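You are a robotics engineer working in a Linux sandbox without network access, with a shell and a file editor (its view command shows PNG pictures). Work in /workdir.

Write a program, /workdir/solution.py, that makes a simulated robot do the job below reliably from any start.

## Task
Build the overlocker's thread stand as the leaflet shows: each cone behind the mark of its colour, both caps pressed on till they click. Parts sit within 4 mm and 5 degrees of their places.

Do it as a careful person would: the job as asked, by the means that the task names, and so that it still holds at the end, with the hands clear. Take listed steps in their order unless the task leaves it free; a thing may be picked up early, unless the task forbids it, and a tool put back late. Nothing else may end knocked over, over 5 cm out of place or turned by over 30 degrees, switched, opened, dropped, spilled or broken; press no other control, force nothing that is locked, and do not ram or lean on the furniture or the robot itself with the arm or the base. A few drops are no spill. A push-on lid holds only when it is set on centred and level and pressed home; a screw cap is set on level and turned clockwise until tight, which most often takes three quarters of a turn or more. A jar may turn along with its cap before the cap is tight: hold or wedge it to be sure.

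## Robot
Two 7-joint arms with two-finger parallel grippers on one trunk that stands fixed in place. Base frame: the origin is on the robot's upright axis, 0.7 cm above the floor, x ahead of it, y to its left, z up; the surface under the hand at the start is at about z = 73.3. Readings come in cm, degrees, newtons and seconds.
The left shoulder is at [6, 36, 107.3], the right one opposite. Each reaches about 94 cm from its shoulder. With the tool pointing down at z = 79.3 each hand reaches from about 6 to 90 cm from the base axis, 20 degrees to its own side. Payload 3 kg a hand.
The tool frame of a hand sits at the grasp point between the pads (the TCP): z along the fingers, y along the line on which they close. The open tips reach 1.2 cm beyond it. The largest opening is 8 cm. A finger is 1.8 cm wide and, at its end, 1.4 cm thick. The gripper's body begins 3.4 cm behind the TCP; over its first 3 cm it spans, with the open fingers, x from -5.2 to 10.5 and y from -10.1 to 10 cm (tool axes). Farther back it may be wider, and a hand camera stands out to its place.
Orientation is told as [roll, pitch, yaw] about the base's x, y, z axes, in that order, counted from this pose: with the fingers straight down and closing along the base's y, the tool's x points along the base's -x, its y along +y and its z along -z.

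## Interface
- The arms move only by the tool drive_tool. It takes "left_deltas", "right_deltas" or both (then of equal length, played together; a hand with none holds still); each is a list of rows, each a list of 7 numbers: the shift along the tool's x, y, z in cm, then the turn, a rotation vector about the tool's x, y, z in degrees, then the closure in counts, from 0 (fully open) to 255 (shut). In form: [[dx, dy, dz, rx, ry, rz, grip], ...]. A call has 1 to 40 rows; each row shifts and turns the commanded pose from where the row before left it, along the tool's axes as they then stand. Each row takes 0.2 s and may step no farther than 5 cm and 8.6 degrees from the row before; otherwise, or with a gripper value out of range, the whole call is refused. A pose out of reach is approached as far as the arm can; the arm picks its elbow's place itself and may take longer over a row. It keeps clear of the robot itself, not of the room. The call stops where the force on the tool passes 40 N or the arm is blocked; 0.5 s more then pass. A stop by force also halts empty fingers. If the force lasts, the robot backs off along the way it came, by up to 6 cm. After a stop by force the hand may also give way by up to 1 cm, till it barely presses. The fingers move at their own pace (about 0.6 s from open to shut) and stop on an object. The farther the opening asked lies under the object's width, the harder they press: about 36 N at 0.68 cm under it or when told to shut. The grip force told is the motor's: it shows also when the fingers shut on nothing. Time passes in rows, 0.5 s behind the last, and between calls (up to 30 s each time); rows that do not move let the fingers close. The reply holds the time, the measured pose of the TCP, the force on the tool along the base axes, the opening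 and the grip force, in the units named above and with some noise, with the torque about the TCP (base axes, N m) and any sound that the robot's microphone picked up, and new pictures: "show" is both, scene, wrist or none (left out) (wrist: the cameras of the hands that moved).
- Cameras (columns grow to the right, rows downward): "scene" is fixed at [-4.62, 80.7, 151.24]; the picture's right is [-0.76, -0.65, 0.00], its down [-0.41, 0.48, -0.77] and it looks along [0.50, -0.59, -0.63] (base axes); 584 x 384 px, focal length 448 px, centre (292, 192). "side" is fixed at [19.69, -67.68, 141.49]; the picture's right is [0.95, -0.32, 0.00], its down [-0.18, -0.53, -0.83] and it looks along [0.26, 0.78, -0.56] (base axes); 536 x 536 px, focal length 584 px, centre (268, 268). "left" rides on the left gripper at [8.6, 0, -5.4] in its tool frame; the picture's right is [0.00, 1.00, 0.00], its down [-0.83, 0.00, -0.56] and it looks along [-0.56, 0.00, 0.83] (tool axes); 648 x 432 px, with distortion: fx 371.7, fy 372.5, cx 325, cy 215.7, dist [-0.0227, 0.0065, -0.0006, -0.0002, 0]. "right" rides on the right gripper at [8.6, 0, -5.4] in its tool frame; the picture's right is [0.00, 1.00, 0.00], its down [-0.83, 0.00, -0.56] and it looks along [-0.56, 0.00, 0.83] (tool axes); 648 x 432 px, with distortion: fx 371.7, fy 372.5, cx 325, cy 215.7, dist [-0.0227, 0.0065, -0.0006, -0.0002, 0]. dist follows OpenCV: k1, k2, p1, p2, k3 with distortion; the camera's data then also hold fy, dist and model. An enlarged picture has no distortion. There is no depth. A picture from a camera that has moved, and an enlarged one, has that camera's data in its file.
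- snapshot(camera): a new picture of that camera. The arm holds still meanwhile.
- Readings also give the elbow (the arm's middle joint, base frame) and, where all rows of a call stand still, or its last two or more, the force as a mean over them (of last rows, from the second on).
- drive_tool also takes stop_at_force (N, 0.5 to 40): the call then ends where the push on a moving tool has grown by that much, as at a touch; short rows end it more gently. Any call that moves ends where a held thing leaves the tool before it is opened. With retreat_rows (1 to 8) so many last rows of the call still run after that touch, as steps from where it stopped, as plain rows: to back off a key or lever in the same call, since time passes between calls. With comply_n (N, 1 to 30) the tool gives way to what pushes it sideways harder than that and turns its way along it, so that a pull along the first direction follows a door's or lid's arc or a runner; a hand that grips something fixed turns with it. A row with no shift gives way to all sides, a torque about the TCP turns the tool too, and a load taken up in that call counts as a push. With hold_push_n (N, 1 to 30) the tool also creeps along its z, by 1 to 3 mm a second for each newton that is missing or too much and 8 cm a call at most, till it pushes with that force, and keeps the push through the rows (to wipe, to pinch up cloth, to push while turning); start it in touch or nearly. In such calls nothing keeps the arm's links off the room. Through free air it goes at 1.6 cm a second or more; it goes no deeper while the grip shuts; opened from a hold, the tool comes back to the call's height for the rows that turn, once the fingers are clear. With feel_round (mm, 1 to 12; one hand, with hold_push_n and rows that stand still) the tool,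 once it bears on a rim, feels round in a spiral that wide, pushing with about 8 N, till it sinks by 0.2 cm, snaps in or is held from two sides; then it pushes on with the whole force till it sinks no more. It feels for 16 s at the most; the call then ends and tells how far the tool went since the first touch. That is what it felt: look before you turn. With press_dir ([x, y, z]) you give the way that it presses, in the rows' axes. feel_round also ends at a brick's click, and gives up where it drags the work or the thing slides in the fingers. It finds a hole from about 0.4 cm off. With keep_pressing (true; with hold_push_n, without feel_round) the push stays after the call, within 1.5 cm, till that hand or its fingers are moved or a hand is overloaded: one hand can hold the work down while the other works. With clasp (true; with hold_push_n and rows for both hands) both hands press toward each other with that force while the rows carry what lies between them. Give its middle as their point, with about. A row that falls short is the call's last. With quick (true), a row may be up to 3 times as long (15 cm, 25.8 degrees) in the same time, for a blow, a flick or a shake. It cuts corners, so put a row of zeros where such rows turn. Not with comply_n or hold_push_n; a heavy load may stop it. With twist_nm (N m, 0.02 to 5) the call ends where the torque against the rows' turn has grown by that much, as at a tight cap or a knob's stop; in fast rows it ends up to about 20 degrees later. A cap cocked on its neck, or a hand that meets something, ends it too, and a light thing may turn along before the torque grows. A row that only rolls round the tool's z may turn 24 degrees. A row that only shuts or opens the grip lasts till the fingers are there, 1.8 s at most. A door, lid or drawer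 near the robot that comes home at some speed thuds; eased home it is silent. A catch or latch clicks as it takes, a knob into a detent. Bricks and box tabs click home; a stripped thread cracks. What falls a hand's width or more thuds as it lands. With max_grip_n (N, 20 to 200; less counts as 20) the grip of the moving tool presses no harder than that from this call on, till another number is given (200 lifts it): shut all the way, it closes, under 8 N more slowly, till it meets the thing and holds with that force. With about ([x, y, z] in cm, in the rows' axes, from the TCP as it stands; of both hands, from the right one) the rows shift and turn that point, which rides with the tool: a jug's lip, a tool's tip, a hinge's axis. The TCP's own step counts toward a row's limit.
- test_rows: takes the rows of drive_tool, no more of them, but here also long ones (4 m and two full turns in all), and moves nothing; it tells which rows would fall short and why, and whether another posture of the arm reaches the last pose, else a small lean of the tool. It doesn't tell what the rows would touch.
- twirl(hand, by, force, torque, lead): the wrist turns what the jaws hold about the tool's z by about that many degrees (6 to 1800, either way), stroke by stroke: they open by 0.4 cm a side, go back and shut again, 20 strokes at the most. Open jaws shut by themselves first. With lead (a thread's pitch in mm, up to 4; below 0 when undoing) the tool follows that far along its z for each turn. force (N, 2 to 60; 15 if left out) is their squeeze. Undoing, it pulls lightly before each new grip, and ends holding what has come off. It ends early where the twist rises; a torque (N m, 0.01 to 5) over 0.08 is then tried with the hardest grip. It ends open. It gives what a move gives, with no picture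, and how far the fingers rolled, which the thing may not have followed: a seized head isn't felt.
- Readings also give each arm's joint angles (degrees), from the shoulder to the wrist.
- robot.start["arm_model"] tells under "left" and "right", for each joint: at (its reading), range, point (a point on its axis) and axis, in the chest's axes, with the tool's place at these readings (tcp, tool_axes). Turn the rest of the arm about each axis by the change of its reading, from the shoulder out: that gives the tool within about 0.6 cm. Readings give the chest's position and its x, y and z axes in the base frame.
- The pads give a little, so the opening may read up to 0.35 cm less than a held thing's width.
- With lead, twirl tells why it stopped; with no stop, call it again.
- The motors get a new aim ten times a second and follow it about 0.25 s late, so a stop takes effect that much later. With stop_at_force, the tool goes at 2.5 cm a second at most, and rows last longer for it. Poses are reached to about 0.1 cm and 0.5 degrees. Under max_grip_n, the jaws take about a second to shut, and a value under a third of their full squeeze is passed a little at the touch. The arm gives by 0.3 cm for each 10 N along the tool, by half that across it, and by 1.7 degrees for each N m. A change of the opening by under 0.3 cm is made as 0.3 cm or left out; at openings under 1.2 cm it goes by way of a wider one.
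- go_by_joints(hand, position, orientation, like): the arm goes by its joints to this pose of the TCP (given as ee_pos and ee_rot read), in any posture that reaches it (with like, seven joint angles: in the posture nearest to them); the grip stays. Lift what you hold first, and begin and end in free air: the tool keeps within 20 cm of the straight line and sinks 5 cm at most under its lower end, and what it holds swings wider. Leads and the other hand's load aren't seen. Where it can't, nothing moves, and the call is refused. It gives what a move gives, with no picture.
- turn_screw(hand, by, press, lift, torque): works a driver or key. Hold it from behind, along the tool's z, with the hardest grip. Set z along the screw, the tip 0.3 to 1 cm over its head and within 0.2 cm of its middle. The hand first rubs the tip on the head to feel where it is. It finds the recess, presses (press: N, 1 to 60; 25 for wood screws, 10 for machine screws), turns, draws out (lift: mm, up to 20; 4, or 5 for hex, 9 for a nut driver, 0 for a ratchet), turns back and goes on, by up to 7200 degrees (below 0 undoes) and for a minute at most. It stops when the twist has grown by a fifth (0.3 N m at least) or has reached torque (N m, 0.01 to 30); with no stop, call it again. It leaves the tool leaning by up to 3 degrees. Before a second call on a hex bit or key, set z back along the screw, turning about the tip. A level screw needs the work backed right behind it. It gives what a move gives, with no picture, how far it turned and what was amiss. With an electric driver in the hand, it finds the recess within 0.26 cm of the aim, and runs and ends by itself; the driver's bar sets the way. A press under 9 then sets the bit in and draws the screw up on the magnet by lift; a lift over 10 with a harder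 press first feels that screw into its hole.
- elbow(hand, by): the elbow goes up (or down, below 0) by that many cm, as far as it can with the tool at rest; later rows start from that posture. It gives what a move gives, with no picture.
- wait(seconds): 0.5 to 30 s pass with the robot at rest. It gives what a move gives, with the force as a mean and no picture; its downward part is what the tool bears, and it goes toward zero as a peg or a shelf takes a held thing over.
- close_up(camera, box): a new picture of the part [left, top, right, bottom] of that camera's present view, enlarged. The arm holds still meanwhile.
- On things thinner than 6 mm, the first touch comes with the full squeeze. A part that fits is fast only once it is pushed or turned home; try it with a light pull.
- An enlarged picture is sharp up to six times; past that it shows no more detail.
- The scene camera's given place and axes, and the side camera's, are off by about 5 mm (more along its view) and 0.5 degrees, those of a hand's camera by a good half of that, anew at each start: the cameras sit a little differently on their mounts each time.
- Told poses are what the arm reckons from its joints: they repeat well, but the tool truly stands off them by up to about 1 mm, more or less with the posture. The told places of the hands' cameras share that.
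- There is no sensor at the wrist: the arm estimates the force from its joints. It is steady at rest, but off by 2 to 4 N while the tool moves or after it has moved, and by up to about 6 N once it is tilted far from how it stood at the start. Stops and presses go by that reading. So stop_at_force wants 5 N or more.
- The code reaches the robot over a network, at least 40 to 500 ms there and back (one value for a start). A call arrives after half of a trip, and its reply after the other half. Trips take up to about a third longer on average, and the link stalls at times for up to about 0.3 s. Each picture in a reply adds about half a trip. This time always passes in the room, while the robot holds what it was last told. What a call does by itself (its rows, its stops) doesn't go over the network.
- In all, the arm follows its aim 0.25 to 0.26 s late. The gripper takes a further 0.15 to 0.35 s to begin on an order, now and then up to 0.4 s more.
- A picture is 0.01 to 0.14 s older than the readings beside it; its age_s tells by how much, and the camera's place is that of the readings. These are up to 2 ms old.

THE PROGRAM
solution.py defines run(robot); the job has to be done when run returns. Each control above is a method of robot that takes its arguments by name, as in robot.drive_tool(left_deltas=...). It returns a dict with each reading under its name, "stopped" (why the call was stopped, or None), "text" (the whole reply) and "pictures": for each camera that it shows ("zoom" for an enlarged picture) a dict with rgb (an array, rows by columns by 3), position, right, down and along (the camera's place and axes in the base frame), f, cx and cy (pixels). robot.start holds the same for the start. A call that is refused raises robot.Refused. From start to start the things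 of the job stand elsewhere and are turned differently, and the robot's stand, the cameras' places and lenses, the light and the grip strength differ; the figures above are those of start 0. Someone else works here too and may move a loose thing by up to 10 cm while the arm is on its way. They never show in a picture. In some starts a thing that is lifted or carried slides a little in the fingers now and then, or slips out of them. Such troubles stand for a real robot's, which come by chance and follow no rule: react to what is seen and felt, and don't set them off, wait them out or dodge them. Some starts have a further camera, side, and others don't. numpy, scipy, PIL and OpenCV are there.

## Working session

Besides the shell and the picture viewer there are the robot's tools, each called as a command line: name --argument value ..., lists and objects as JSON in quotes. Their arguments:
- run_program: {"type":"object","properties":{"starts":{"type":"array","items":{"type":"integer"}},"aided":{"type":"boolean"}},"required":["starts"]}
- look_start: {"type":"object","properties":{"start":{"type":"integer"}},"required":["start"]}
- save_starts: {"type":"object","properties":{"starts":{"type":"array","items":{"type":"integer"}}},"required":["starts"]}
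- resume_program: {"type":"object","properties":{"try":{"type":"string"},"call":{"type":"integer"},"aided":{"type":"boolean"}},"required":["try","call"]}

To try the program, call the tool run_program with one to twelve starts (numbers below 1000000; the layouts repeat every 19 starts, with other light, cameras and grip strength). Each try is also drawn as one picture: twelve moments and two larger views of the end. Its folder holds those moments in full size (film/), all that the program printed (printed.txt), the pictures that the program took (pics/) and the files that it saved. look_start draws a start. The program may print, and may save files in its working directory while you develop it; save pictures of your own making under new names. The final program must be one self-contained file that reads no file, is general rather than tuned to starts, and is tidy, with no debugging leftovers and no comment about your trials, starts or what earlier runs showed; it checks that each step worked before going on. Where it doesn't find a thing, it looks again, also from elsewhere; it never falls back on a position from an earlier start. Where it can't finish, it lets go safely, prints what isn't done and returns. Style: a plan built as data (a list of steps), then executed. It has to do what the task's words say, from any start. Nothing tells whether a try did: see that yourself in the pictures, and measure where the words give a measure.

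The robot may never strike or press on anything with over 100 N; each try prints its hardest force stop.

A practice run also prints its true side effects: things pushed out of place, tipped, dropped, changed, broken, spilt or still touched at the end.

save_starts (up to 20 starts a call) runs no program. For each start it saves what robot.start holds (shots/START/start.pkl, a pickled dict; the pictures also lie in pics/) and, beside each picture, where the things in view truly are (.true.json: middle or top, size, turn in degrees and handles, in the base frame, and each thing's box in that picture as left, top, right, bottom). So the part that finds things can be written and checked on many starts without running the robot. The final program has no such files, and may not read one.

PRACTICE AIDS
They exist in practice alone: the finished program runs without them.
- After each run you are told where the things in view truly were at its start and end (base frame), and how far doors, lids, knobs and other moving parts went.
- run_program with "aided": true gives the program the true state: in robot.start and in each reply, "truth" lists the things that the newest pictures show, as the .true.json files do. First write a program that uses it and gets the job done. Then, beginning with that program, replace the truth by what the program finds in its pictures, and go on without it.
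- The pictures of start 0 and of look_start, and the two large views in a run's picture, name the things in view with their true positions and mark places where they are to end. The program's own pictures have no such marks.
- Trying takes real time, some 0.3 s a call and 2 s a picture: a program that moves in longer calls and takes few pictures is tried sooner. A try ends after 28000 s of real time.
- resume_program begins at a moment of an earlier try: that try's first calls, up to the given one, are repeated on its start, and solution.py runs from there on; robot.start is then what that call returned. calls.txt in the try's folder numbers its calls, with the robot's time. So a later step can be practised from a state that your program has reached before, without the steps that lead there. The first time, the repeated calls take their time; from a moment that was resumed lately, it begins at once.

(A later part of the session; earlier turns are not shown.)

```bash
cd /workdir && cat src/0_head.py src/1_geometry.py src/2_pictures.py
```

```text
"""Builds the overlocker's thread stand: dishes, adapters, cones, masts, guide rail, caps.

The hand cameras are calibrated on the stand's coloured marks. Parts are found by colour and
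measured by fitting their outlines: on the table, in the fingers and on their seats.
Units are cm, degrees and newtons.
"""
import copy
import itertools
from collections import Counter
from contextlib import suppress
from dataclasses import dataclass, replace

import cv2
import numpy as np
from numpy.linalg import norm
from scipy.optimize import least_squares
from scipy.spatial import cKDTree
from scipy.spatial.transform import Rotation

# ---------------------------------------------------------------- geometry

UP = np.array([0.0, 0.0, 1.0])
TOOL_DOWN = np.diag([-1.0, 1.0, -1.0])


def unit(v):
    return v / np.maximum(norm(v, axis=-1, keepdims=True), 1e-12)


def turn(vector_deg):
    return Rotation.from_rotvec(vector_deg, degrees=True).as_matrix()


def turn_of(matrix):
    return Rotation.from_matrix(matrix).as_rotvec(degrees=True)


def tool_axes(roll, pitch, yaw):
    return Rotation.from_euler("xyz", [roll, pitch, yaw], degrees=True).as_matrix() @ TOOL_DOWN


def angle_between(a, b):
    return float(np.degrees(np.arctan2(norm(np.cross(a, b)), np.dot(a, b))))


def swing(a, b):
    """The shortest turn that takes direction a to direction b."""
    return turn(unit(np.cross(a, b)) * angle_between(a, b))


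class Pose:
    """A place p and axes R."""

    def __init__(self, p=(0, 0, 0), R=None):
        self.p = np.array(p, float)
        self.R = np.eye(3) if R is None else np.asarray(R, float)

    def __call__(self, points):
        return np.asarray(points, float) @ self.R.T + self.p

    def __mul__(self, other):
        return Pose(self(other.p), self.R @ other.R)

    def inverse(self):
        return Pose(-self.R.T @ self.p, self.R.T)

    def shifted(self, by):
        return Pose(self.p + by, self.R)

    def at_height(self, z):
        return Pose([*self.p[:2], z], self.R)

    def turned(self, R, about):
        return Pose(about + R @ (self.p - about), R @ self.R)

    @property
    def axis(self):
        return self.R[:, 2]

    @property
    def heading(self):
        return float(np.degrees(np.arctan2(self.R[1, 0], self.R[0, 0])))


def level(p, heading=0.0):
    return Pose(p, turn([0, 0, heading]))


def grid(*ranges):
    return np.array(list(itertools.product(*ranges)), float)


def span(half, step):
    n = int(np.ceil(half / step))
    return np.linspace(-half, half, 2 * n + 1)


def ring(radius, z, n=48, centre=(0, 0)):
    a = np.arange(n) * 2 * np.pi / n
    return np.c_[centre[0] + radius * np.cos(a), centre[1] + radius * np.sin(a), np.full(n, z)]


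def rectangle(centre, half_a, half_b):
    """Points round a rectangle, at most 1 cm apart."""
    a, b = np.array(half_a, float), np.array(half_b, float)
    corners = np.array(centre, float) + np.array([a + b, b - a, -a - b, a - b, a + b])
    return np.concatenate([np.linspace(p, q, int(np.ceil(norm(q - p))), endpoint=False)
                           for p, q in zip(corners, corners[1:])])


# ---------------------------------------------------------------- pictures

# Colours against the table's own, in log units: red over green, blue over green, brightness.
COLOURS = {
    "yellow": ((0.15, 0.52), (-9.0, -0.45), (-1.6, 9.0)),
    "green": ((-9.0, -0.22), (-1.2, 0.05), (-1.6, 9.0)),
    "red": ((0.55, 9.0), (-0.15, 0.7), (-2.6, 9.0)),
    "blue": ((-9.0, 0.05), (0.48, 9.0), (-2.2, 9.0)),
    "orange": ((0.55, 1.3), (-9.0, -0.12), (-1.9, 9.0)),
    "wood": ((0.22, 0.55), (-0.5, -0.03), (-1.4, 0.3)),
    "white": ((0.04, 0.2), (0.085, 0.3), (-0.42, 9.0)),
    "cream": ((0.08, 0.22), (-0.03, 0.14), (-0.3, 9.0)),
    "black": ((0.035, 0.25), (0.1, 0.42), (-9.0, -0.42)),
    "slate": ((-0.1, 0.06), (0.17, 0.42), (-1.5, 0.1)),
    "table": ((-0.1, 0.065), (-0.13, 0.085), (-1.2, 0.6)),
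}


class View:
    """A picture by a hand's camera, with the tool's pose. mount corrects the camera's told place."""

    def __init__(self, picture, tool, mount):
        self.picture, self.tool = picture, tool
        self.rgb = np.ascontiguousarray(picture["rgb"], np.float32)
        self.smooth = cv2.GaussianBlur(self.rgb, (0, 0), 0.8)
        axes = np.array([picture["right"], picture["down"], picture["along"]], float).T
        self.told = Pose(picture["position"], Rotation.from_matrix(axes).as_matrix())
        self.pose = self.told * mount
        self.f = np.array([picture["f"], picture.get("fy", picture["f"])], float)
        self.c = np.array([picture["cx"], picture["cy"]], float) - 0.5
        self.dist = np.array(picture.get("dist", np.zeros(5)), float)
        self.size = np.array(self.rgb.shape[1::-1])
        self.hidden = np.zeros(self.rgb.shape[:2], np.uint8)
        self.tones = None
        self.fields = {}

    def distort(self, xy):
        k1, k2, p1, p2, k3 = self.dist
        x, y = xy[..., 0], xy[..., 1]
        r2 = np.minimum(x * x + y * y, 2.0)
        k = 1 + r2 * (k1 + r2 * (k2 + r2 * k3))
        return np.stack([x * k + 2 * p1 * x * y + p2 * (r2 + 2 * x * x),
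                         y * k + p1 * (r2 + 2 * y * y) + 2 * p2 * x * y], -1)

    def project(self, points, pose=None):
        pose = pose or self.pose
        q = (np.asarray(points, float) - pose.p) @ pose.R
        return self.distort(np.clip(q[..., :2] / np.maximum(q[..., 2:], 0.05), -9, 9)) * self.f + self.c

    def rays(self, pixels):
        seen = (np.asarray(pixels, float) - self.c) / self.f
        xy = seen.copy()
        for _ in range(8):
            xy += seen - self.distort(xy)
        return unit(np.concatenate([xy, np.ones_like(xy[..., :1])], -1)) @ self.pose.R.T

    def on_level(self, pixels, z):
        rays = self.rays(pixels)
        return self.pose.p + rays * (z - self.pose.p[2]) / np.minimum(rays[..., 2:], -1e-3)

    def scale(self, point):
        """Pixels per cm at that point."""
        return self.f[0] / max((point - self.pose.p) @ self.pose.axis, 1.0)

    def lookup(self, image, pixels):
        index = np.clip(np.round(pixels), 0, self.size - 1).astype(int)
        return image[index[..., 1], index[..., 0]]

    def shows(self, pixels, margin=3):
        inside = np.all((pixels >= margin) & (pixels <= self.size - 1 - margin), -1)
        return inside & (self.lookup(self.hidden, pixels) == 0)

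    def hide(self, points):
        """Leaves out of all measurements what the convex solid round these points covers."""
        hull = cv2.convexHull(np.round(self.project(points)).astype(np.int32))
        cv2.fillConvexPoly(self.hidden, hull, 1)

    def without(self, solids):
        """The same picture with these solids hidden."""
        view = copy.copy(self)
        view.hidden = self.hidden.copy()
        for points in solids:
            view.hide(points)
        return view

    def balance(self, tint=None):
        """Rates all colours against the table's, whose tint may be known. Returns the tint."""
        r, g, b = np.moveaxis(np.log(self.smooth + 2), 2, 0)
        tones = np.dstack([r - g, b - g, g])
        if tint is None:
            greenness = g - (r + b) / 2
            table = (greenness > 0.09) & (greenness < 0.3) & (r - g > -0.3) & (b < g)
        else:
            table = norm(tones[..., :2] - tint, axis=2) < 0.08
        table &= (g > np.log(45)) & (self.hidden == 0)
        if table.mean() > 0.02:
            reference = np.median(tones[table], 0)
        else:
            reference = np.r_[np.median(tones, (0, 1))[:2] if tint is None else tint, np.percentile(g, 75)]
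        self.tones = (tones - reference).astype(np.float32)
        return reference[:2]

    def mask(self, colour):
        low, high = zip(*COLOURS[colour])
        return (cv2.inRange(self.tones, low, high) > 0) & (self.hidden == 0)

    def blobs(self, colour, z, least, most):
        """The pixels of each patch of that colour whose area on the level z lies in the range."""
        mask = cv2.morphologyEx(self.mask(colour).astype(np.uint8), cv2.MORPH_CLOSE, np.ones((3, 3)))
        mask = cv2.morphologyEx(mask, cv2.MORPH_OPEN, np.ones((5, 5)))
        count, labels, stats, centres = cv2.connectedComponentsWithStats(mask)
        found = []
        for i in range(1, count):
            area = stats[i, cv2.CC_STAT_AREA] / self.scale(self.on_level(centres[i], z)) ** 2
            if least <= area <= most:
                found.append(np.argwhere(labels == i)[:, ::-1].astype(float))
        return found

    def edge_field(self, blur):
        """The doubled direction of the edge at each pixel; its length tells how clear it is."""
        if blur not in self.fields:
            image = cv2.GaussianBlur(np.log(self.smooth + 15), (0, 0), blur)
            gx, gy = (cv2.Sobel(image, cv2.CV_32F, *d) / 8 for d in ((1, 0), (0, 1)))
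            xx, yy, xy = (gx * gx).sum(2), (gy * gy).sum(2), (gx * gy).sum(2)
            self.fields[blur] = np.dstack([xx - yy, 2 * xy]) / (xx + yy + (0.06 / blur) ** 2)[..., None]
        return self.fields[blur]

    def normals(self, points, tangents):
        pixels = self.project(points)
        along = unit(self.project(points + 0.01 * tangents) - pixels)
        return pixels, along[:, ::-1] * [1, -1]

    def nearest_edges(self, pixels, normals, reach):
        """How far along each normal the best edge lies, and how clear it is (0 to 1)."""
        steps = np.arange(-reach - 2, reach + 2.01, 0.5)
        lines = pixels[:, None] + steps[:, None] * normals[:, None]
        along = (normals[:, ::-1] * [1, -1])[:, None]
        colour = np.mean([cv2.remap(self.smooth, (lines + k * along).astype(np.float32), None,
                                    cv2.INTER_LINEAR, borderMode=cv2.BORDER_REPLICATE)
                          for k in (-1.5, 0, 1.5)], 0)
        slope = norm(colour[:, 4:] - colour[:, :-4], axis=2)
        before, here, after, steps = slope[:, :-2], slope[:, 1:-1], slope[:, 2:], steps[3:-3]
        peaks = here * (here >= before) * (here > after)
        best = np.arange(len(pixels)), np.argmax(peaks * np.exp(-(steps / reach) ** 2), 1)
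        bend = np.minimum(before[best] - 2 * here[best] + after[best], -1e-6)
        offsets = steps[best[1]] + 0.25 * np.clip((before[best] - after[best]) / bend, -1, 1)
        return offsets, np.clip((peaks[best] / (colour.mean((1, 2)) + 15) - 0.03) / 0.07, 0, 1)


# ---------------------------------------------------------------- fitting outlines

class Shape:
    """The edges that a thing shows: outlines of convex pieces, and loops with the normals of their faces."""

    def __init__(self, pieces=(), loops=()):
        self.pieces, self.loops = list(pieces), list(loops)
        self.points = np.concatenate(self.pieces + [loop for loop, _ in self.loops])

    def edges(self, view, pose, count=160):
        """Points and tangents of the edges in sight, in the thing's own frame."""
        eye = pose.inverse()(view.pose.p)
        lines = [piece[cv2.convexHull(view.project(pose(piece)).astype(np.float32), returnPoints=False)[:, 0]]
                 for piece in self.pieces]
        facing = [np.ones(len(line), bool) for line in lines]
        lines += [loop for loop, _ in self.loops]
        facing = np.concatenate(facing + [(unit(eye - loop) * normals).sum(1) > 0.17 for loop, normals in self.loops])
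        if not facing.any():
            return np.zeros((0, 3)), np.zeros((0, 3))
        a, b = np.concatenate(lines)[facing], np.concatenate([np.roll(line, -1, 0) for line in lines])[facing]
        lengths = np.minimum(norm(view.project(pose(b)) - view.project(pose(a)), axis=1), 3000) + 1e-9
        ends = np.cumsum(lengths)
        at = np.arange(0, ends[-1], 2.5)
        i = np.searchsorted(ends, at)
        points = b[i] + ((ends[i] - at) / lengths[i])[:, None] * (a[i] - b[i])
        seen = np.flatnonzero(view.shows(view.project(pose(points))))
        if len(seen) > count:
            seen = seen[np.linspace(0, len(seen) - 1, count).astype(int)]
        return points[seen], unit(b - a)[i[seen]]


def nudged(pose, frame, change):
    """The pose, shifted by change[:3] and turned by change[3:] in and about the frame."""
    return pose.turned(turn(frame.R @ change[3:]), frame.p).shifted(frame.R @ change[:3])


def search(shape, views, pose, frame, changes, step):
    """The best of the nudged poses, which lie about step apart, by how well the edges match."""
    turns, shifts = turn(changes[:, 3:] @ frame.R.T), changes[:, :3] @ frame.R.T + frame.p
    scores, total = np.zeros(len(changes)), 0
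    for view in views:
        points, tangents = shape.edges(view, pose, 90)
        if len(points) < 8:
            continue
        _, n = view.normals(pose(points), tangents @ pose.R.T)
        wanted = np.c_[n[:, 0] ** 2 - n[:, 1] ** 2, 2 * n[:, 0] * n[:, 1]]
        field = view.edge_field(int(np.clip(round(0.5 * step * view.scale(pose(points).mean(0))), 1, 6)))
        pixels = view.project((pose(points) - frame.p) @ turns.transpose(0, 2, 1) + shifts[:, None])
        scores += (np.maximum((view.lookup(field, pixels) * wanted).sum(2), 0) ** 2 * view.shows(pixels)).sum(1)
        total += len(points)
    remoteness = norm(changes / np.maximum(abs(changes).max(0), 1e-9), axis=1)
    best = np.argmax(scores / max(total, 1) - 0.02 * remoteness)
    return nudged(pose, frame, changes[best]), scores[best] / max(total, 1)


def refine(shape, views, pose, frame, freedom, reaches=(4, 3, 2, 2)):
    """Draws the pose onto the edges; freedom is how far it is expected to shift and turn.

    Returns the pose and the share of its edges that the pictures confirm.
    """
    freedom, change, support = np.array(freedom, float), np.zeros(6), 0.0
    for reach in reaches:
        now = nudged(pose, frame, change * freedom)
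        slopes, offsets, weights, slack = [], [], [], []
        for view in views:
            points, tangents = shape.edges(view, now)
            if len(points) < 8:
                continue
            points = now(points)
            pixels, normals = view.normals(points, tangents @ now.R.T)
            offset, weight = view.nearest_edges(pixels, normals, reach)
            moves = [np.tile(a, (len(points), 1)) for a in frame.R.T]
            moves += [np.radians(np.cross(a, points - frame.p)) for a in frame.R.T]
            moved = view.project(points + 1e-3 * np.array(moves))
            slopes.append(((moved - pixels) * normals).sum(2).T * 1e3 * freedom)
            offsets.append(offset)
            weights.append(weight)
            slack.append(np.full(len(points), max(1.0, 0.03 * view.scale(points.mean(0)))))
        if not slopes:
            return pose, 0.0
        slopes, offsets, weights, slack = map(np.concatenate, (slopes, offsets, weights, slack))
        step = np.zeros(6)
        for softness in (reach, reach / 2, 0.7, 0.7):
            w = weights / (1 + ((offsets - slopes @ step) / (softness * slack)) ** 2) ** 2 / slack ** 2
            step = np.linalg.solve((slopes.T * w) @ slopes + np.eye(6), (slopes.T * w) @ offsets - change)
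        change += step
        support = float(np.mean((abs(offsets - slopes @ step) < slack) * np.minimum(2 * weights, 1)))
    return nudged(pose, frame, change * freedom), support


def colour_match(views, colour, places, inside, outside):
    """For each place (x, y, z, heading): the colour's share on the inside less that on the outside."""
    points = np.r_[inside, outside]
    turns = turn(places[:, 3:] * UP)
    points = points @ turns.transpose(0, 2, 1) + places[:, None, :3]
    hits, seen = np.zeros(points.shape[:2]), np.zeros(points.shape[:2])
    for view in views:
        pixels = view.project(points)
        shown = view.shows(pixels)
        seen += shown
        hits += shown & view.lookup(view.mask(colour), pixels)
    share = hits / np.maximum(seen, 1)
    return share[:, :len(inside)].mean(1) - share[:, len(inside):].mean(1)
```

```bash
cd /workdir && cat src/3_things.py src/4_finding.py
```

```text
# ---------------------------------------------------------------- the things

# The stand's frame: origin on the plate between the middle pins, x away from the marks.
PLATE_THICKNESS = 1.4
PIN_Y, PIN_HEIGHT = (11.4, 3.8, -3.8, -11.4), 8.6
SOCKET_Y, SOCKET_HEIGHT = (17.2, -17.2), 3.8
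MARK_X, MARK_COLOURS = -4.2, ("yellow", "green", "red", "blue")
MAST_SHOULDER, MAST_LENGTH = 16.5, 18.6
BLOCK_SIZE, BLOCK_HOLES_Y, BLOCK_FLOOR = (3.6, 11.0, 3.4), (3.2, -3.2), 0.4
RAIL_SIZE, RAIL_REST_HEIGHT = (2.0, 37.0, 1.0), 1.2
LEAFLET_SIZE, LEAFLET_LEAN = (42.0, 29.7), 25.0


def rings(*profile):
    return np.concatenate([ring(radius, z) for radius, z in profile])


def box_loops(size):
    """The faces of a box that stands on the origin."""
    half = np.diag(size) / 2
    return [(rectangle(half[2] + sign * half[k], half[k - 1], half[k - 2]), sign * np.eye(3)[k])
            for k in range(3) for sign in (1, -1)]


STAND = Shape(loops=[(rectangle([MARK_X, y, 0.03], [0.8, 0, 0], [0, 2.2, 0]), UP) for y in PIN_Y]
              + [(ring(0.7, SOCKET_HEIGHT, centre=(0, y)), UP) for y in SOCKET_Y])
PAD_OUTLINE = np.array([(0.7, 5.02, 1.12), (0.7, 3.99, 1.12), (0.25, 4.01, 1.19), (0, 4.1, 1.21),
                        (-0.25, 4.02, 1.25), (-0.7, 4.03, 1.13), (-0.87, 3.99, 0.6), (-0.87, 4.15, 0.34),
                        (-0.87, 4.01, 0.12), (-0.87, 4.01, -0.51), (-0.87, 4.84, -0.53), (0.87, 4.84, -0.53),
                        (0.87, 4.96, -0.52), (0.87, 4.97, 0.86)])
OPEN_PADS = Shape(loops=[(PAD_OUTLINE * [1, sign, 1], np.eye(3)[0]) for sign in (1, -1)])
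BLOCK = Shape(loops=box_loops(BLOCK_SIZE))


@dataclass(frozen=True, eq=False)
class Kind:
    """A sort of part. Its frame has the origin in the middle of its foot and z upward."""
    name: str
    shape: Shape
    radius: float
    height: float
    areas: tuple        # of its patch of colour in a picture
    widths: tuple       # between the pads
    hold_at: tuple      # the TCP's height over its foot as it stands, lies or stands on its head
    tilts: tuple        # the tilts at which it can be let go on the table, the best first

    @property
    def slack(self):
        """How far it can slide down in the fingers and still be held."""
        return max(self.height - self.hold_at[0], 0)


DISH = Kind("dish",
            Shape([rings((2.7, 0), (2.7, 1.2))],
                  [(ring(2.7, 1.2), UP), (ring(2.45, 1.2), UP), (ring(0.45, 0.3), UP),
                   (ring(2.7, 0), -UP), (ring(0.45, 0), -UP)]),
            radius=2.7, height=1.2, areas=(6, 45), widths=(4.8, 5.7), hold_at=(1.4, 0.9, 0.6),
            tilts=(0, 20, 45, 70, 97))
ADAPTER = Kind("adapter",
               Shape([rings((1.6, 0), (1.3, 2.9), (1.16, 3.2))],
                     [(ring(1.16, 3.2), UP), (ring(0.44, 3.2), UP), (ring(0.44, 0), -UP), (ring(1.6, 0), -UP)]),
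               radius=1.6, height=3.2, areas=(1.5, 20), widths=(2.2, 3.4), hold_at=(2.8, 2.0, 1.0),
               tilts=(0, 12, 24, 96, 110))
CONE = Kind("cone",
            Shape([rings((2.35, 0.6), (2.7, 1.2), (2.2, 9.2), (1.9, 9.7))],
                  [(ring(1.9, 9.7), UP), (ring(1.02, 10.5), UP), (ring(0.72, 10.5), UP), (ring(2.07, 0), -UP)]),
            radius=2.7, height=10.5, areas=(7, 110), widths=(4.0, 5.6), hold_at=(8.0, 8.0, 2.4),
            tilts=(0, 8, 94))
MAST = Kind("mast",
            Shape([rings((0.6, 0), (0.6, MAST_SHOULDER)), rings((0.4, MAST_SHOULDER), (0.4, 18.35), (0.2, MAST_LENGTH))],
                  [(ring(0.6, MAST_SHOULDER), UP), (ring(0.2, MAST_LENGTH), UP)]),
            radius=0.6, height=MAST_LENGTH, areas=(0, 0), widths=(0.7, 1.5), hold_at=(15.7, 10.5, 10.5),
            tilts=(90,))
RAIL = Kind("rail",
            Shape(loops=box_loops(RAIL_SIZE) + [(ring(0.5, z, 24, (0, y)), (2 * z - 1) * UP)
                                                for y in PIN_Y + SOCKET_Y for z in (0, 1)]),
            radius=1.0, height=1.0, areas=(12, 160), widths=(0.6, 2.4), hold_at=(1.38, 0.5, 0.5),
            tilts=(0, 25, 48))
CAP = Kind("cap",
           Shape([rings((1.0, 0), (1.0, 1.6), (0.5, 2.0))],
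                 [(ring(1.0, 1.6), ring(0.62, 0.78)), (ring(1.0, 0), -UP), (ring(0.43, 0), -UP)]),
           radius=1.0, height=2.0, areas=(1.2, 9), widths=(1.5, 2.3), hold_at=(1.45, 1.1, 0.6),
           tilts=(0, 12, 24, 90, 104))


@dataclass(eq=False)
class Part:
    kind: Kind
    colour: str
    pose: Pose
    score: float = 1.0

    @property
    def centre(self):
        return self.pose(UP * self.kind.height / 2)

    @property
    def tilt(self):
        return angle_between(self.pose.axis, UP)


# ---------------------------------------------------------------- finding things

def find_stand(view, rough_z):
    """The stand's pose and the colours of its marks, pin by pin, if all four are in the picture."""
    spots = [(colour, view.on_level(blob.mean(0), rough_z))
             for colour in MARK_COLOURS for blob in view.blobs(colour, rough_z, 2.5, 16)]
    length = PIN_Y[0] - PIN_Y[-1]
    for (_, first), (_, last) in itertools.permutations(spots, 2):
        if not 0.7 < norm(first - last) / length < 1.4:
            continue
        wanted = np.linspace(first, last, 4)
        row = [min(spots, key=lambda spot: norm(spot[1] - place)) for place in wanted]
        colours = [colour for colour, _ in row]
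        if len(set(colours)) < 4 or norm([place for _, place in row] - wanted, axis=1).max() > 0.6:
            continue
        middle = view.pose.p + (wanted.mean(0) - view.pose.p) * length / norm(first - last)
        across = np.cross(first - last, UP)
        pose = level(middle, np.degrees(np.arctan2(across[1], across[0]))) * Pose([-MARK_X, 0, 0])
        plate = view.project(pose(grid((-2, -1, 0, 1), span(15, 1), [0])))
        if view.lookup(view.mask("slate"), plate).mean() < 0.3:
            continue
        pose, support = refine(STAND, [view], pose, pose, (2, 2, 2, 0, 0, 3), (5, 3, 2, 2))
        if support > 0.6:
            return pose, colours
    return None, None


def sighting(shape, view, pose, changes, freedom):
    """Where a shape's edges lie in one picture: its points, their pixels, normals and weights."""
    pose, _ = search(shape, [view], pose, pose, changes, 0.15)
    pose, support = refine(shape, [view], pose, pose, freedom, (6, 4, 3, 2, 2))
    points, tangents = shape.edges(view, pose)
    if support < 0.65 or len(points) < 120:
        return None
    pixels, normals = view.normals(pose(points), tangents @ pose.R.T)
    offsets, weights = view.nearest_edges(pixels, normals, 2)
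    return points, pixels + offsets[:, None] * normals, normals, weights * (abs(offsets) < 1.2)


def calibrate(stand, views):
    """Finds the stand and the error of a camera's mount together, from the marks and the open pads."""
    marks = [(view, sighting(STAND, view, stand, grid(span(1.5, 0.15), span(1.5, 0.15), span(1, 0.5), [0], [0], [0]),
                             (2, 2, 2, 0.5, 0.5, 2))) for view in views]
    pads = [(view, sighting(OPEN_PADS, View(view.picture, view.tool, Pose()), view.tool,
                            grid(span(1, 0.15), span(0.7, 0.15), span(1, 0.15), [0], [0], [0]),
                            (1, 1, 1, 0.3, 0.3, 0.3))) for view in views]
    marks, pads = ([pair for pair in pairs if pair[1]] for pairs in (marks, pads))
    expected = np.array([2, 2, 2, 0.1, 0.1, 3, 0.3, 0.3, 0.5, 0.3, 0.3, 0.3])

    def errors(x, view, seen, pose):
        points, targets, normals, weights = seen
        camera = view.told * Pose(x[6:9], turn(x[9:]))
        return ((view.project(pose(points), camera) - targets) * normals).sum(1) * weights

    def misfit(x):
        return np.concatenate([errors(x, view, seen, nudged(stand, stand, x[:6])) for view, seen in marks]
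                              + [errors(x, view, seen, view.tool) / 2 for view, seen in pads] + [x / expected])

    while len(marks) >= 3:
        x = least_squares(misfit, np.zeros(12), x_scale=expected).x
        pose = nudged(stand, stand, x[:6])
        misses = [np.sqrt(np.mean(errors(x, view, seen, pose) ** 2)) for view, seen in marks]
        if max(misses) < 1.0:
            return level(pose.p, pose.heading), Pose(x[6:9], turn(x[9:]))
        marks.pop(int(np.argmax(misses)))
    return None, None


def colour_share(view, kind, colour, pose):
    """How much of the part's place in the picture has its colour, and how much of it is in sight."""
    middle = UP * kind.height / 2
    skin = kind.shape.pieces[0][::3] - middle
    pixels = view.project(pose(middle + np.r_[0.85 * skin, 0.55 * skin]))
    shown = view.shows(pixels)
    return (view.lookup(view.mask(colour), pixels) & shown).sum() / max(shown.sum(), 1), shown.mean()


def fit_resting(views, kind, pose, within):
    """Fits a round part that rests like this, somewhere near."""
    frame = Pose(pose(UP * kind.height / 2))
    step = max(within / 8, 0.05)
    pose, _ = search(kind.shape, views, pose, frame, grid(span(within, step), span(within, step), *[[0]] * 4), step)
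    spin = 0 if abs(pose.axis[2]) > 0.99 else 10
    reach = max(3, min(10, 0.15 * views[0].scale(frame.p)))
    return refine(kind.shape, views, pose, Pose(pose(UP * kind.height / 2)), (0.5, 0.5, 0, 0, 0, spin),
                  (reach, 0.7 * reach, 2, 2))


def find_upright(views, kind, colour, table_z, allowed):
    """The round parts of that kind and colour that stand on the table, the surest first."""
    fits = []
    for view in views:
        for blob in view.blobs(colour, table_z + kind.height / 2, *kind.areas):
            middle = view.on_level(blob.mean(0), table_z + kind.height / 2)
            if allowed(middle):
                fits.append(fit_resting([view], kind, Pose([*middle[:2], table_z]), 0.5 + 0.45 * kind.radius)
                            + (view,))
    found = []
    for pose, support, view in fits:
        shares = [share for share, shown in (colour_share(other, kind, colour, pose) for other in views) if shown > 0.6]
        score = support * min(1.0, 0.1 + colour_share(view, kind, colour, pose)[1])
        if score > 0.5 and shares and np.median(shares) > 0.3:
            found.append(Part(kind, colour, pose, score))
    found.sort(key=lambda part: -part.score)
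    return [part for n, part in enumerate(found)
            if all(norm(part.centre - better.centre) > 1.7 * kind.radius for better in found[:n])]


def directions(count):
    """Directions spread evenly over the sphere, straight up and down among them."""
    z, around = np.linspace(1, -1, count), np.arange(count) * np.pi * (3 - np.sqrt(5))
    return np.c_[np.sqrt(1 - z * z) * np.cos(around), np.sqrt(1 - z * z) * np.sin(around), z]


def fit_any_way(views, kind, colour, blob, table_z):
    return None


def long_way(view, blob, z):
    """The middle, the heading across and the length of a longish patch on the level z."""
    points = view.on_level(blob[::3], z)
    along = np.linalg.svd(points - points.mean(0), full_matrices=False)[2][0]
    reach = (points - points.mean(0)) @ along
    middle = points.mean(0) + along * (reach.max() + reach.min()) / 2
    return middle, np.degrees(np.arctan2(-along[0], along[1])), np.ptp(reach)


def find_bar(views, shape, size, colour, floors, allowed):
    """The best fit of a longish box of that colour that lies on one of the floors, and its score."""
    width, length, height = size
    inside = grid((-0.3 * width, 0.3 * width), span(length / 2 - 0.5, 1.5), [height])
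    outside = np.r_[grid((-width / 2 - 2, width / 2 + 2), span(length / 2, length / 4), [height]),
                    grid((-0.5, 0, 0.5), (-length / 2 - 0.8, length / 2 + 0.8), [height])]
    guesses = []
    for view in views:
        for blob in view.blobs(colour, floors[0] + height, 0.1 * width * length, 3 * width * length):
            for floor in floors:
                middle, heading, seen = long_way(view, blob, floor + height)
                if allowed(middle) and 0.25 * length < seen < 1.6 * length:
                    line = level(middle - UP * height, heading)
                    shifts = grid((-0.6, 0, 0.6), span(abs(length - seen) / 2 + 0.1, 0.7), [0])
                    guesses += [[*place, heading] for place in line(shifts)]
    if not guesses:
        return None, 0.0
    guesses = np.array(guesses)
    scores = colour_match(views, colour, guesses, inside, outside)
    best = None, 0.0
    for floor in floors:
        on_floor = np.where(abs(guesses[:, 2] - floor) < 1e-6, scores, -1)
        if on_floor.max() > 0.35:
            guess = guesses[np.argmax(on_floor)]
            pose = level(guess[:3], guess[3])
            changes = grid(span(0.8, 0.2), span(1.2, 0.2), [0], [0], [0], span(60 / length, 20 / length))
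            pose, _ = search(shape, views, pose, pose, changes, 0.2)
            fit = refine(shape, views, pose, pose, (0.5, 0.5, 0.01, 0, 0, 2))
            best = max(best, fit, key=lambda found: found[1])
    return best


def find_leaflet(views, stand, table_z):
    """The pose of the middle of the leaflet's lower edge, with x to its back."""
    width, length = LEAFLET_SIZE
    lean = turn([0, LEAFLET_LEAN, 0])
    inside = np.r_[grid([0], span(width / 2 - 0.8, 4), [0.8]), grid([0], (0.8 - width / 2, width / 2 - 0.8), (3, 6, 9, 12))]
    outside = np.r_[grid([0], span(width / 2, 4), [-1]), grid([0], (-1 - width / 2, width / 2 + 1), (3, 6, 9, 12))]
    pose, score = level([*stand.p[:2], table_z], stand.heading), 0.0
    for xs, ys, headings in ((np.arange(5, 40, 1.2), span(36, 3), span(24, 4)),
                             (span(1.5, 0.3), span(4, 0.5), span(3, 1))):
        changes = grid(xs, ys, [0], headings)
        places = np.c_[pose(changes[:, :3]), pose.heading + changes[:, 3]]
        scores = colour_match(views, "white", places, inside @ lean.T, outside @ lean.T)
        best = places[np.argmax(scores)]
        pose, score = level(best[:3], best[3]), scores.max()
    return pose if score > 0.35 else None
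```

```bash
cd /workdir && cat src/5_arm.py src/6_room.py src/7_plan.py
```

```text
# ---------------------------------------------------------------- the arms

FULL_OPENING = 8.0
CAMERA = Pose([8.6, 0, -5.4], np.array([[0, 1, 0], [-0.8267, 0, -0.5626], [-0.5626, 0, 0.8267]]).T)
# Boxes in the tool's frame, each as its lowest and its highest corner.
HAND_BOXES = np.array([((-2.2, -10.3, -7.0), (2.2, 10.3, -3.4)), ((-2.9, -10.3, -12.5), (2.9, 10.3, -7.0)),
                       ((-5.2, -2.5, -8.4), (-2.2, 2.5, -4.5)), ((7.2, -1.4, -8.3), (10.9, 1.4, -4.7)),
                       ((2.2, -0.6, -10.0), (8.5, 0.6, -7.0)), ((-3.0, -9.3, -15.0), (3.0, 9.3, -11.0))])
FINGER_STEPS = [(0.3, 1.2, 1.6), (-0.7, 0.3, 1.95), (-1.6, -0.7, 2.3), (-3.4, -1.6, 2.65)]


class Trouble(Exception):
    """Something didn't go as it should; the step can be tried afresh."""


class Lost(Trouble):
    """A part has gone; near is where it was last."""

    def __init__(self, message, near):
        super().__init__(message)
        self.near = near


def hand_boxes(opening):
    fingers = [np.sort(np.array([(-0.95, opening / 2, top), (0.95, opening / 2 + thick, end)]) * [1, sign, 1], 0)
               for top, end, thick in FINGER_STEPS for sign in (1, -1)]
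    return np.r_[fingers, HAND_BOXES]


def box_corners(boxes):
    return np.concatenate([grid(*np.transpose(box)) for box in boxes])


BODY_CORNERS = box_corners(HAND_BOXES)


def tips_depth(R, opening):
    """How far the fingers reach below the TCP with the tool's axes R."""
    tips = grid((-0.75, 0.75), np.outer((-1, 1), (opening / 2, opening / 2 + 1.1)).ravel(), [1.2])
    return -(tips @ R[2]).min()


def lean_and_yaw(R):
    lean = swing(-UP, R[:, 2])
    return turn_of(lean), Pose(R=lean.T @ R @ TOOL_DOWN).heading


def wrapped(angle, middle=0.0):
    return (angle - middle + 180) % 360 - 180 + middle


class Linkage:
    """The joints of one arm: tells which poses it reaches, and where its wrist and forearm then are."""

    def __init__(self, model, chest, sign):
        self.sign = sign
        self.at, self.limits = np.array(model["at"], float), np.array(model["range"], float)
        self.points, self.axes = chest(model["point"]), unit(np.array(model["axis"])) @ chest.R.T
        self.tool = chest * Pose(model["tcp"], Rotation.from_matrix(np.transpose(model["tool_axes"])).as_matrix())
        self.shoulder = self.points[0]

    def forward(self, joints):
        R, shift = np.tile(np.eye(3), (len(joints), 1, 1)), np.zeros((len(joints), 3))
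        points, axes = [], []
        for point, axis, change in zip(self.points, self.axes, (joints - self.at).T):
            points.append(R @ point + shift)
            axes.append(R @ axis)
            R = R @ turn(axis * change[:, None])
            shift = points[-1] - R @ point
        return R @ self.tool.p + shift, R @ self.tool.R, np.stack(points, 1), np.stack(axes, 1)

    def polar(self, pose):
        """The pose as bearing, distance and height from the shoulder, the wrist's twist and the lean."""
        x, y, _ = pose.p - self.shoulder
        bearing = np.degrees(np.arctan2(y, x))
        lean, yaw = lean_and_yaw(pose.R)
        return np.r_[bearing, np.hypot(x, y), pose.p[2], wrapped(yaw - bearing, -45 * self.sign),
                     turn([0, 0, -bearing]) @ lean]

    def from_polar(self, polar):
        bearing, distance, z, twist = polar[:4]
        return level([*self.shoulder[:2], z], bearing) * Pose([distance, 0, 0], turn(polar[4:]) @ tool_axes(0, 0, twist))

    def sweep(self, start, end, step):
        """Poses from start to end, round the shoulder and within the wrist's range."""
        a, b = self.polar(start), self.polar(end)
        change = b - a
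        way = norm([np.radians(change[0]) * max(a[1], b[1]), change[1], change[2]])
        n = int(max(way / step, (abs(change[0] + change[3]) + norm(change[4:])) / (1.8 * step))) + 1
        return [self.from_polar(polar) for polar in np.linspace(a, b, n + 1)[1:]]

    def solve(self, poses, like=None):
        """Joint angles for the poses, with the elbow up or as in like, and how strained each posture is."""
        places, turns = np.array([pose.p for pose in poses]), np.array([pose.R for pose in poses])
        if like is None:
            polars = np.array([self.polar(pose) for pose in poses])
            joints = np.tile([0.0, 15, 0, 115, 0, 50, 0], (len(poses), 1))
            joints[:, 0], joints[:, 6] = -self.sign * polars[:, 0], self.sign * polars[:, 3]
        else:
            joints = np.tile(np.array(like, float), (len(poses), 1))
        swivel = joints[:, 2].copy()
        for _ in range(25):
            p, R, points, axes = self.forward(joints)
            miss = np.c_[places - p, 0.5 * turn_of(turns @ R.transpose(0, 2, 1)), 0.05 * (swivel - joints[:, 2])]
            slopes = np.concatenate([np.radians(np.cross(axes, p[:, None] - points)), 0.5 * axes,
                                     np.tile(0.05 * np.eye(7)[:, 2:3], (len(poses), 1, 1))], 2)
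            step = np.linalg.solve(slopes @ slopes.transpose(0, 2, 1) + 0.002 * np.eye(7), slopes @ miss[..., None])[..., 0]
            step /= np.maximum(1, abs(step).max(1, keepdims=True) / 20)
            joints = np.clip(joints + step, self.limits[:, 0] + 3, self.limits[:, 1] - 3)
            joints[:, 3] = np.maximum(joints[:, 3], 36)
        room = np.minimum(joints - self.limits[:, 0], self.limits[:, 1] - joints).min(1)
        strain = (np.maximum(62 - joints[:, 3], 0) / 12) ** 2 + (np.maximum(14 - room, 0) / 7) ** 2 \
            + (np.maximum(abs(joints[:, 4]) - 35, 0) / 30) ** 2 + (np.maximum(15 - joints[:, 5], 0) / 15) ** 2
        return joints, np.where(norm(miss[:, :6], axis=1) < 0.15, strain, np.inf)

    def balls(self, joints):
        """The centres and radii of balls that cover the wrist and the forearm."""
        p, R, points, axes = self.forward(joints)
        wrist, aside, tool_z = points[:, 4], -self.sign * axes[:, 5], R[:, :, 2]
        back = axes[:, 4] * np.sign(((points[:, 3] - wrist) * axes[:, 4]).sum(1, keepdims=True))
        balls = [(p - 13 * tool_z, 4.7), (p - 17 * tool_z, 4.7), (p - 22 * tool_z, 4.8), (p - 26 * tool_z, 4.8),
                 (wrist - aside, 5.0), (wrist + 4 * aside, 5.0), (wrist + 8 * aside, 5.2),
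                 (wrist + 9 * aside + 7 * back, 3.5), (wrist + 8 * aside + 13 * back, 3.5),
                 (wrist + 3 * aside + 19 * back, 5.5), (wrist + 24 * back, 6.0), (wrist + 32 * back, 6.0)]
        return np.stack([centre for centre, _ in balls], 1), np.array([radius for _, radius in balls])


class Link:
    """Passes calls on to the robot and keeps its newest readings and what it has heard."""

    def __init__(self, robot):
        self.robot, self.readings = robot, robot.start
        self.sounds = ""

    def call(self, name, **arguments):
        try:
            reply = getattr(self.robot, name)(**arguments)
        except self.robot.Refused as refusal:
            raise Trouble(f"{name} was refused: {refusal}") from refusal
        if "left_ee_pos" in reply:
            self.readings = reply
        self.sounds += str(reply.get("heard") or "")
        return reply


class Arm:
    def __init__(self, link, side):
        start = link.readings
        self.link, self.side, self.sign = link, side, 1 if side == "left" else -1
        chest = Pose(start["chest position"], np.transpose(start["chest axes"]))
        self.linkage = Linkage(start["arm_model"][side], chest, self.sign)
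        self.parking = self.linkage.from_polar([55 * self.sign, 42, chest.p[2] + 5, -30 * self.sign, 0, 0, 0])
        self.mount, self.tint = Pose(), None    # the camera's errors of place and of colour
        self.stand = None                       # the stand's pose as this arm reckons it
        self.command = self.pose
        self.opening = FULL_OPENING
        self.held = None                        # a Part whose pose is given in the tool's frame

    def reading(self, name):
        return self.link.readings[f"{self.side}_{name}"]

    @property
    def pose(self):
        return Pose(self.reading("ee_pos"), tool_axes(*self.reading("ee_rot")))

    @property
    def width(self):
        return self.reading("gripper_width")

    def rows_to(self, pose, step):
        """Rows that take the commanded pose there, rounded as the robot takes them."""
        closure = int(round(255 * (1 - self.opening / FULL_OPENING)))
        start = self.command
        way, twist = pose.p - start.p, turn_of(pose.R @ start.R.T)
        n = int(max(norm(way) / step, norm(twist) / 8.3)) + 1
        for k in range(1, n + 1):
            change = self.command.inverse() * Pose(start.p + way * k / n, turn(twist * k / n) @ start.R)
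            shift, roll = np.round(change.p, 2), np.round(turn_of(change.R), 1)
            self.command = self.command * Pose(shift, turn(roll))
            yield [*shift.tolist(), *roll.tolist(), closure]

    def drive(self, legs, **options):
        """Goes through the legs: each a pose and the longest shift of a row on the way there."""
        rows = [row for pose, step in legs for row in self.rows_to(pose, step)]
        try:
            for first in range(0, len(rows), 40):
                reply = self.link.call("drive_tool", **{f"{self.side}_deltas": rows[first:first + 40]}, **options)
                if reply["stopped"]:
                    break
        finally:
            lag = self.command.inverse() * self.pose
            self.command = Pose((self.pose if norm(lag.p) > 0.15 else self.command).p,
                                (self.pose if norm(turn_of(lag.R)) > 0.8 else self.command).R)
        if self.held:
            self.check_hold()
        return reply

    def move(self, legs):
        """A drive through free air."""
        stopped = self.drive(legs)["stopped"]
        if stopped:
            raise Trouble(f"the {self.side} arm was stopped: {stopped}")

    def settle(self, pose, within=0.05, step=1.0, point=(0, 0, 0)):
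        """Goes to the pose, then shifts till that point of the tool's frame is in its place."""
        if norm(turn_of(pose.R @ self.pose.R.T)) > 0.6:
            self.move([(pose, step)] * 3)
        for _ in range(3):
            miss = pose(point) - self.pose(point)
            if norm(miss) < within:
                break
            self.move([(self.command.shifted(miss), step)] * 3)
        if norm(pose(point) - self.pose(point)) > within + 0.25 or norm(turn_of(pose.R @ self.pose.R.T)) > 2:
            raise Trouble(f"the {self.side} arm doesn't get to its pose")

    def lower(self, stages, force, **options):
        """Goes straight down by stages, each a height and a row's length. True if it met something."""
        here, z = self.command, self.pose.p[2]
        legs = [(here.shifted(UP * (height - z)), step) for height, step in stages if height < z]
        return bool(legs and self.drive(legs, stop_at_force=force, **options)["stopped"])

    def rise(self, by, step=2.0):
        self.move([(self.command.shifted(UP * by), step)])

    def set_opening(self, opening):
        self.opening = float(np.clip(opening, 0, FULL_OPENING))
        return self.drive([(self.command, 1.0)] * 2)

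    def check_hold(self):
        held, self.held = self.held, None
        if self.reading("finger_force") < 8:
            self.set_opening(0)
        if self.width < 0.4 * held.kind.widths[0]:
            raise Lost(f"the {held.kind.name} has slipped out of the fingers", (self.pose * held.pose).p)
        self.held = held

    def view_of(self, picture):
        view = View(picture, self.pose, self.mount)
        slack = 0.08 if self.mount.p.any() else 0.7
        for box in hand_boxes(self.width)[:2 * len(FINGER_STEPS)]:
            view.hide(self.pose(box_corners([box + [[-slack], [slack]]])))
        view.balance(self.tint)
        return view

    def look(self):
        return self.view_of(self.link.call("snapshot", camera=self.side)["pictures"][self.side])

    def look_closer(self, view, points):
        """An enlarged picture of these points, which lie in the present view."""
        pixels = np.clip(view.project(points), 0, view.size)
        middle = (pixels.min(0) + pixels.max(0)) / 2
        half = np.minimum(view.size * max(1 / 12, (np.ptp(pixels, axis=0) / view.size).max() / 2), view.size / 2)
        middle = np.clip(middle, half, view.size - half)
        box = [int(round(edge)) for edge in np.r_[middle - half, middle + half]]
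        return self.view_of(self.link.call("close_up", camera=self.side, box=box)["pictures"]["zoom"])


# ---------------------------------------------------------------- the room


def column(radius, bottom, top, centre=(0, 0)):
    """Points on the side and the top of an upright cylinder."""
    levels = [(radius, z) for z in np.linspace(bottom, top, int((top - bottom) / 0.8) + 2)]
    levels += [(r, top) for r in np.arange(radius - 0.8, 0, -0.8)]
    return np.concatenate([ring(r, z, int(9 * r) + 3, centre) for r, z in levels])


def slab(low, high, step=0.8):
    """Points on the top and round the foot of a box."""
    xs, ys = (np.linspace(a, b, int((b - a) / step) + 2) for a, b in zip(low[:2], high[:2]))
    return np.r_[grid(xs, ys, [high[2]]), grid(xs[[0, -1]], ys, [low[2]])]


def box_skin(size):
    return slab(np.multiply(size, [-0.5, -0.5, 0]), np.multiply(size, [0.5, 0.5, 1]))


SKINS = {kind: column(kind.radius, 0, kind.height) for kind in (DISH, ADAPTER, MAST, CAP)}
SKINS[CONE] = np.r_[column(2.7, 0, 4), column(2.5, 4, 7), column(2.3, 7, 9.7), column(1.1, 9.7, 10.5)]
SKINS[RAIL] = box_skin(RAIL_SIZE)
STAND_SKIN = np.concatenate([slab((-5.6, -18.8, -PLATE_THICKNESS), (3.6, 18.8, 0))]
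                            + [column(0.4, 0, PIN_HEIGHT, (0, y)) for y in PIN_Y]
                            + [column(1.2, 0, SOCKET_HEIGHT, (0, y)) for y in SOCKET_Y])
LEAFLET_SKIN = grid([0], span(LEAFLET_SIZE[0] / 2 + 0.5, 1.2), np.linspace(0, LEAFLET_SIZE[1], 25)) \
    @ turn([0, LEAFLET_LEAN, 0]).T
LEAFLET_PROP = np.concatenate([grid(np.arange(0.47 * z, 23 - 0.37 * z, 1.5), (-19, 19), [z]) for z in range(0, 27, 2)])


def box_distance(points, boxes):
    """The least distance between the points and the boxes; below 0 if a point lies in one."""
    near = points[np.all((points > boxes[:, 0].min(0) - 4) & (points < boxes[:, 1].max(0) + 4), 1)]
    if not len(near):
        return 4.0
    gaps = np.maximum(boxes[:, :1] - near, near - boxes[:, 1:])
    return min(4.0, float((norm(np.maximum(gaps, 0), axis=2) + np.minimum(gaps.max(2), 0)).min()))


class Room:
    """What is known about the things on the table."""

    def __init__(self, stand, marks):
        self.stand, self.marks = stand, marks
        self.leaflet = self.block = None
        self.edges = np.array([[-40.0, -75.0], [50.0, 75.0]])     # of the table, in the stand's frame
        self.clutter = np.zeros((0, 3))
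        self.loose, self.mounted = [], {}

    @property
    def table_z(self):
        return self.stand.p[2] - PLATE_THICKNESS

    def on_table(self, place):
        local = self.stand.inverse()(place)[..., :2]
        inside = np.all((local > self.edges[0]) & (local < self.edges[1]), -1)
        if self.leaflet is None:
            return inside
        behind = self.leaflet.inverse()(place)
        return inside & ((behind[..., 0] < 0) | (abs(behind[..., 1]) > LEAFLET_SIZE[0] / 2))

    def on_plate(self, place):
        x, y, _ = self.stand.inverse()(place)
        return -5.6 < x < 3.6 and abs(y) < 18.8

    def on_bare_table(self, place):
        return self.on_table(place) and not self.on_plate(place)

    def floor_under(self, places):
        return self.stand.p[2] + 0.2 if any(map(self.on_plate, places)) else self.table_z

    def free_spots(self, near, shoulder, count=8):
        """Places on the table with room round them, near that place and within reach, and their costs."""
        low, high = self.edges + [[7], [-7]]
        spots = self.stand(grid(np.arange(low[0], 10, 2), np.arange(low[1], high[1], 2), [-PLATE_THICKNESS]))
        room = cKDTree(self.points()[:, :2]).query(spots[:, :2])[0]
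        costs = norm(spots - near, axis=1) / 8 + np.maximum(9 - room, 0) ** 2 / 4 \
            + np.maximum(norm((spots - shoulder)[:, :2], axis=1) - 65, 0) / 4
        chosen = []
        for i in np.argsort(costs):
            if len(chosen) < count and all(norm(spots[i] - spots[j]) > 6 for j in chosen):
                chosen.append(i)
        return spots[chosen], costs[chosen]

    def parts(self, kind, colour):
        return [part for part in self.loose if (part.kind, part.colour) == (kind, colour)]

    def leaflet_solids(self):
        return [] if self.leaflet is None else [self.leaflet(LEAFLET_SKIN)]

    def part_solids(self, without=None):
        return [part.pose(SKINS[part.kind]) for part in self.loose + list(self.mounted.values()) if part is not without]

    def unexplained(self, view):
        """The picture without all that is known to be there."""
        marks = [rectangle([MARK_X, y, 0], [1.0, 0, 0], [0, 2.4, 0]) for y in PIN_Y]
        sockets = [column(1.3, 0, SOCKET_HEIGHT, (0, y)) for y in SOCKET_Y]
        block = [] if self.block is None else [self.block(box_skin(BLOCK_SIZE))]
        return view.without(self.leaflet_solids() + self.part_solids() + block + list(map(self.stand, marks + sockets)))

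    def colour_map(self, views, colours, places):
        """How often each place is seen, and in which share of the pictures in one of these colours."""
        hits, seen = np.zeros(len(places)), np.zeros(len(places))
        for view in views:
            pixels = view.project(places)
            shown = view.shows(pixels)
            seen += shown
            hits += shown & view.lookup(np.any([view.mask(colour) for colour in colours], 0), pixels)
        return seen, hits / np.maximum(seen, 1)

    def read_fixtures(self, views):
        """Finds the table's edges, the leaflet, the masts' block and things that aren't part of the job."""
        local = grid(np.arange(-40, 50), np.arange(-75, 75), [-PLATE_THICKNESS])
        _, green = self.colour_map(views, ["table"], self.stand(local))
        patches = cv2.morphologyEx((green > 0.4).reshape(90, 150).astype(np.uint8), cv2.MORPH_OPEN, np.ones((4, 4)))
        top = local[patches.ravel() > 0, :2]
        if len(top):
            self.edges = np.array([top.min(0) - 1, top.max(0)])
        self.leaflet = find_leaflet(views, self.stand, self.table_z) or self.leaflet
        block, score = find_bar(views, BLOCK, BLOCK_SIZE, "wood", [self.table_z], self.on_table)
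        self.block = block if score > 0.3 else None
        self.loose = [] if self.block is None else [
            Part(MAST, "steel", self.block * Pose([0, y, BLOCK_FLOOR])) for y in BLOCK_HOLES_Y]

    def read_clutter(self, views):
        places = self.stand(grid(*(np.arange(a, b) for a, b in self.edges.T), [0]))
        _, share = self.colour_map(views, ["red", "blue", "yellow"], places)
        known = np.concatenate([self.stand(STAND_SKIN)] + [[part.centre] for part in self.loose])
        strange = [place for place in places[(share > 0.7) & self.on_table(places)]
                   if norm((known - place)[:, :2], axis=1).min() > 8]
        self.clutter = np.reshape(strange, (-1, 3)) + 3.5 * UP

    def read_parts(self, views, wanted):
        """Finds the rail and the round parts that stand upright; wanted tells how many of each."""
        views = [view.without(self.leaflet_solids()) for view in views]
        for (kind, colour), count in wanted.items():
            if kind is RAIL:
                floors = [self.table_z, self.table_z + RAIL_REST_HEIGHT]
                pose, score = find_bar(views, kind.shape, RAIL_SIZE, colour, floors, self.on_table)
                self.loose += [Part(kind, colour, pose, score)] * (score > 0.4)
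            elif kind is not MAST:
                self.loose += find_upright(views, kind, colour, self.table_z, self.on_bare_table)[:count]

    def points(self, without=None):
        """Points on everything that the arms have to keep clear of."""
        clouds = [self.stand(STAND_SKIN), self.clutter] + self.part_solids(without)
        if self.leaflet is not None:
            clouds += [self.leaflet(LEAFLET_SKIN), self.leaflet(LEAFLET_PROP)]
        if self.block is not None:
            clouds.append(self.block(box_skin(BLOCK_SIZE)))
        return np.concatenate(clouds)

    def clearance(self, arm, poses, joints, opening, points, held=None):
        """The least distance from the arm, and from what it holds, to the room at these poses."""
        boxes, least = hand_boxes(opening), 4.0
        centres, radii = arm.linkage.balls(joints)
        to_stand = self.stand.inverse()
        for pose, balls in zip(poses, centres):
            body = pose(BODY_CORNERS)
            high = points[points[:, 2] > (balls[:, 2] - radii).min() - 4]
            least = min(least, box_distance(pose.inverse()(points), boxes),
                        (norm(high[:, None] - balls, axis=2) - radii).min(initial=9) - 0.5,
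                        body[:, 2].min() - self.table_z, (balls[:, 2] - radii).min() - self.table_z - 0.5,
                        self.edges[1, 0] - max(to_stand(body)[:, 0].max(), (to_stand(balls)[:, 0] + radii).max()))
            if held:
                skin = SKINS[held.kind]
                least = min(least, box_distance((pose * held.pose).inverse()(points),
                                                np.array([[skin.min(0) - UP * held.kind.slack, skin.max(0)]])))
            if least < 0:
                break
        return least


# ---------------------------------------------------------------- the plan

@dataclass(frozen=True)
class Step:
    """One part to be set on. Places are in the stand's frame."""
    name: str
    kind: Kind
    colour: str
    y: float
    seat: float         # the height of its foot when it is home
    entry: float        # the height of its foot when it meets its pin or socket
    finish: str         # "slide": let it slide home, "set": lower it till it rests, "click": press it home

    @property
    def depth(self):
        return self.entry - self.seat


def make_plan(marks):
    sides = list(zip(("left", "right"), SOCKET_Y))
    return ([Step(f"dish on pin {n}", DISH, "black", y, 0.0, PIN_HEIGHT, "slide") for n, y in enumerate(PIN_Y, 1)]
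            + [Step(f"adapter on pin {n}", ADAPTER, "white", y, 0.3, PIN_HEIGHT, "slide")
               for n, y in enumerate(PIN_Y, 1)]
            + [Step(f"{colour} cone", CONE, colour, y, 0.3, PIN_HEIGHT, "set") for colour, y in zip(marks, PIN_Y)]
            + [Step(f"{side} mast", MAST, "steel", y, 0.0, SOCKET_HEIGHT, "set") for side, y in sides]
            + [Step("guide rail", RAIL, "cream", 0.0, MAST_SHOULDER, MAST_LENGTH, "set")]
            + [Step(f"{side} cap", CAP, "orange", y, MAST_SHOULDER + RAIL.height, MAST_LENGTH, "click")
               for side, y in sides])
```

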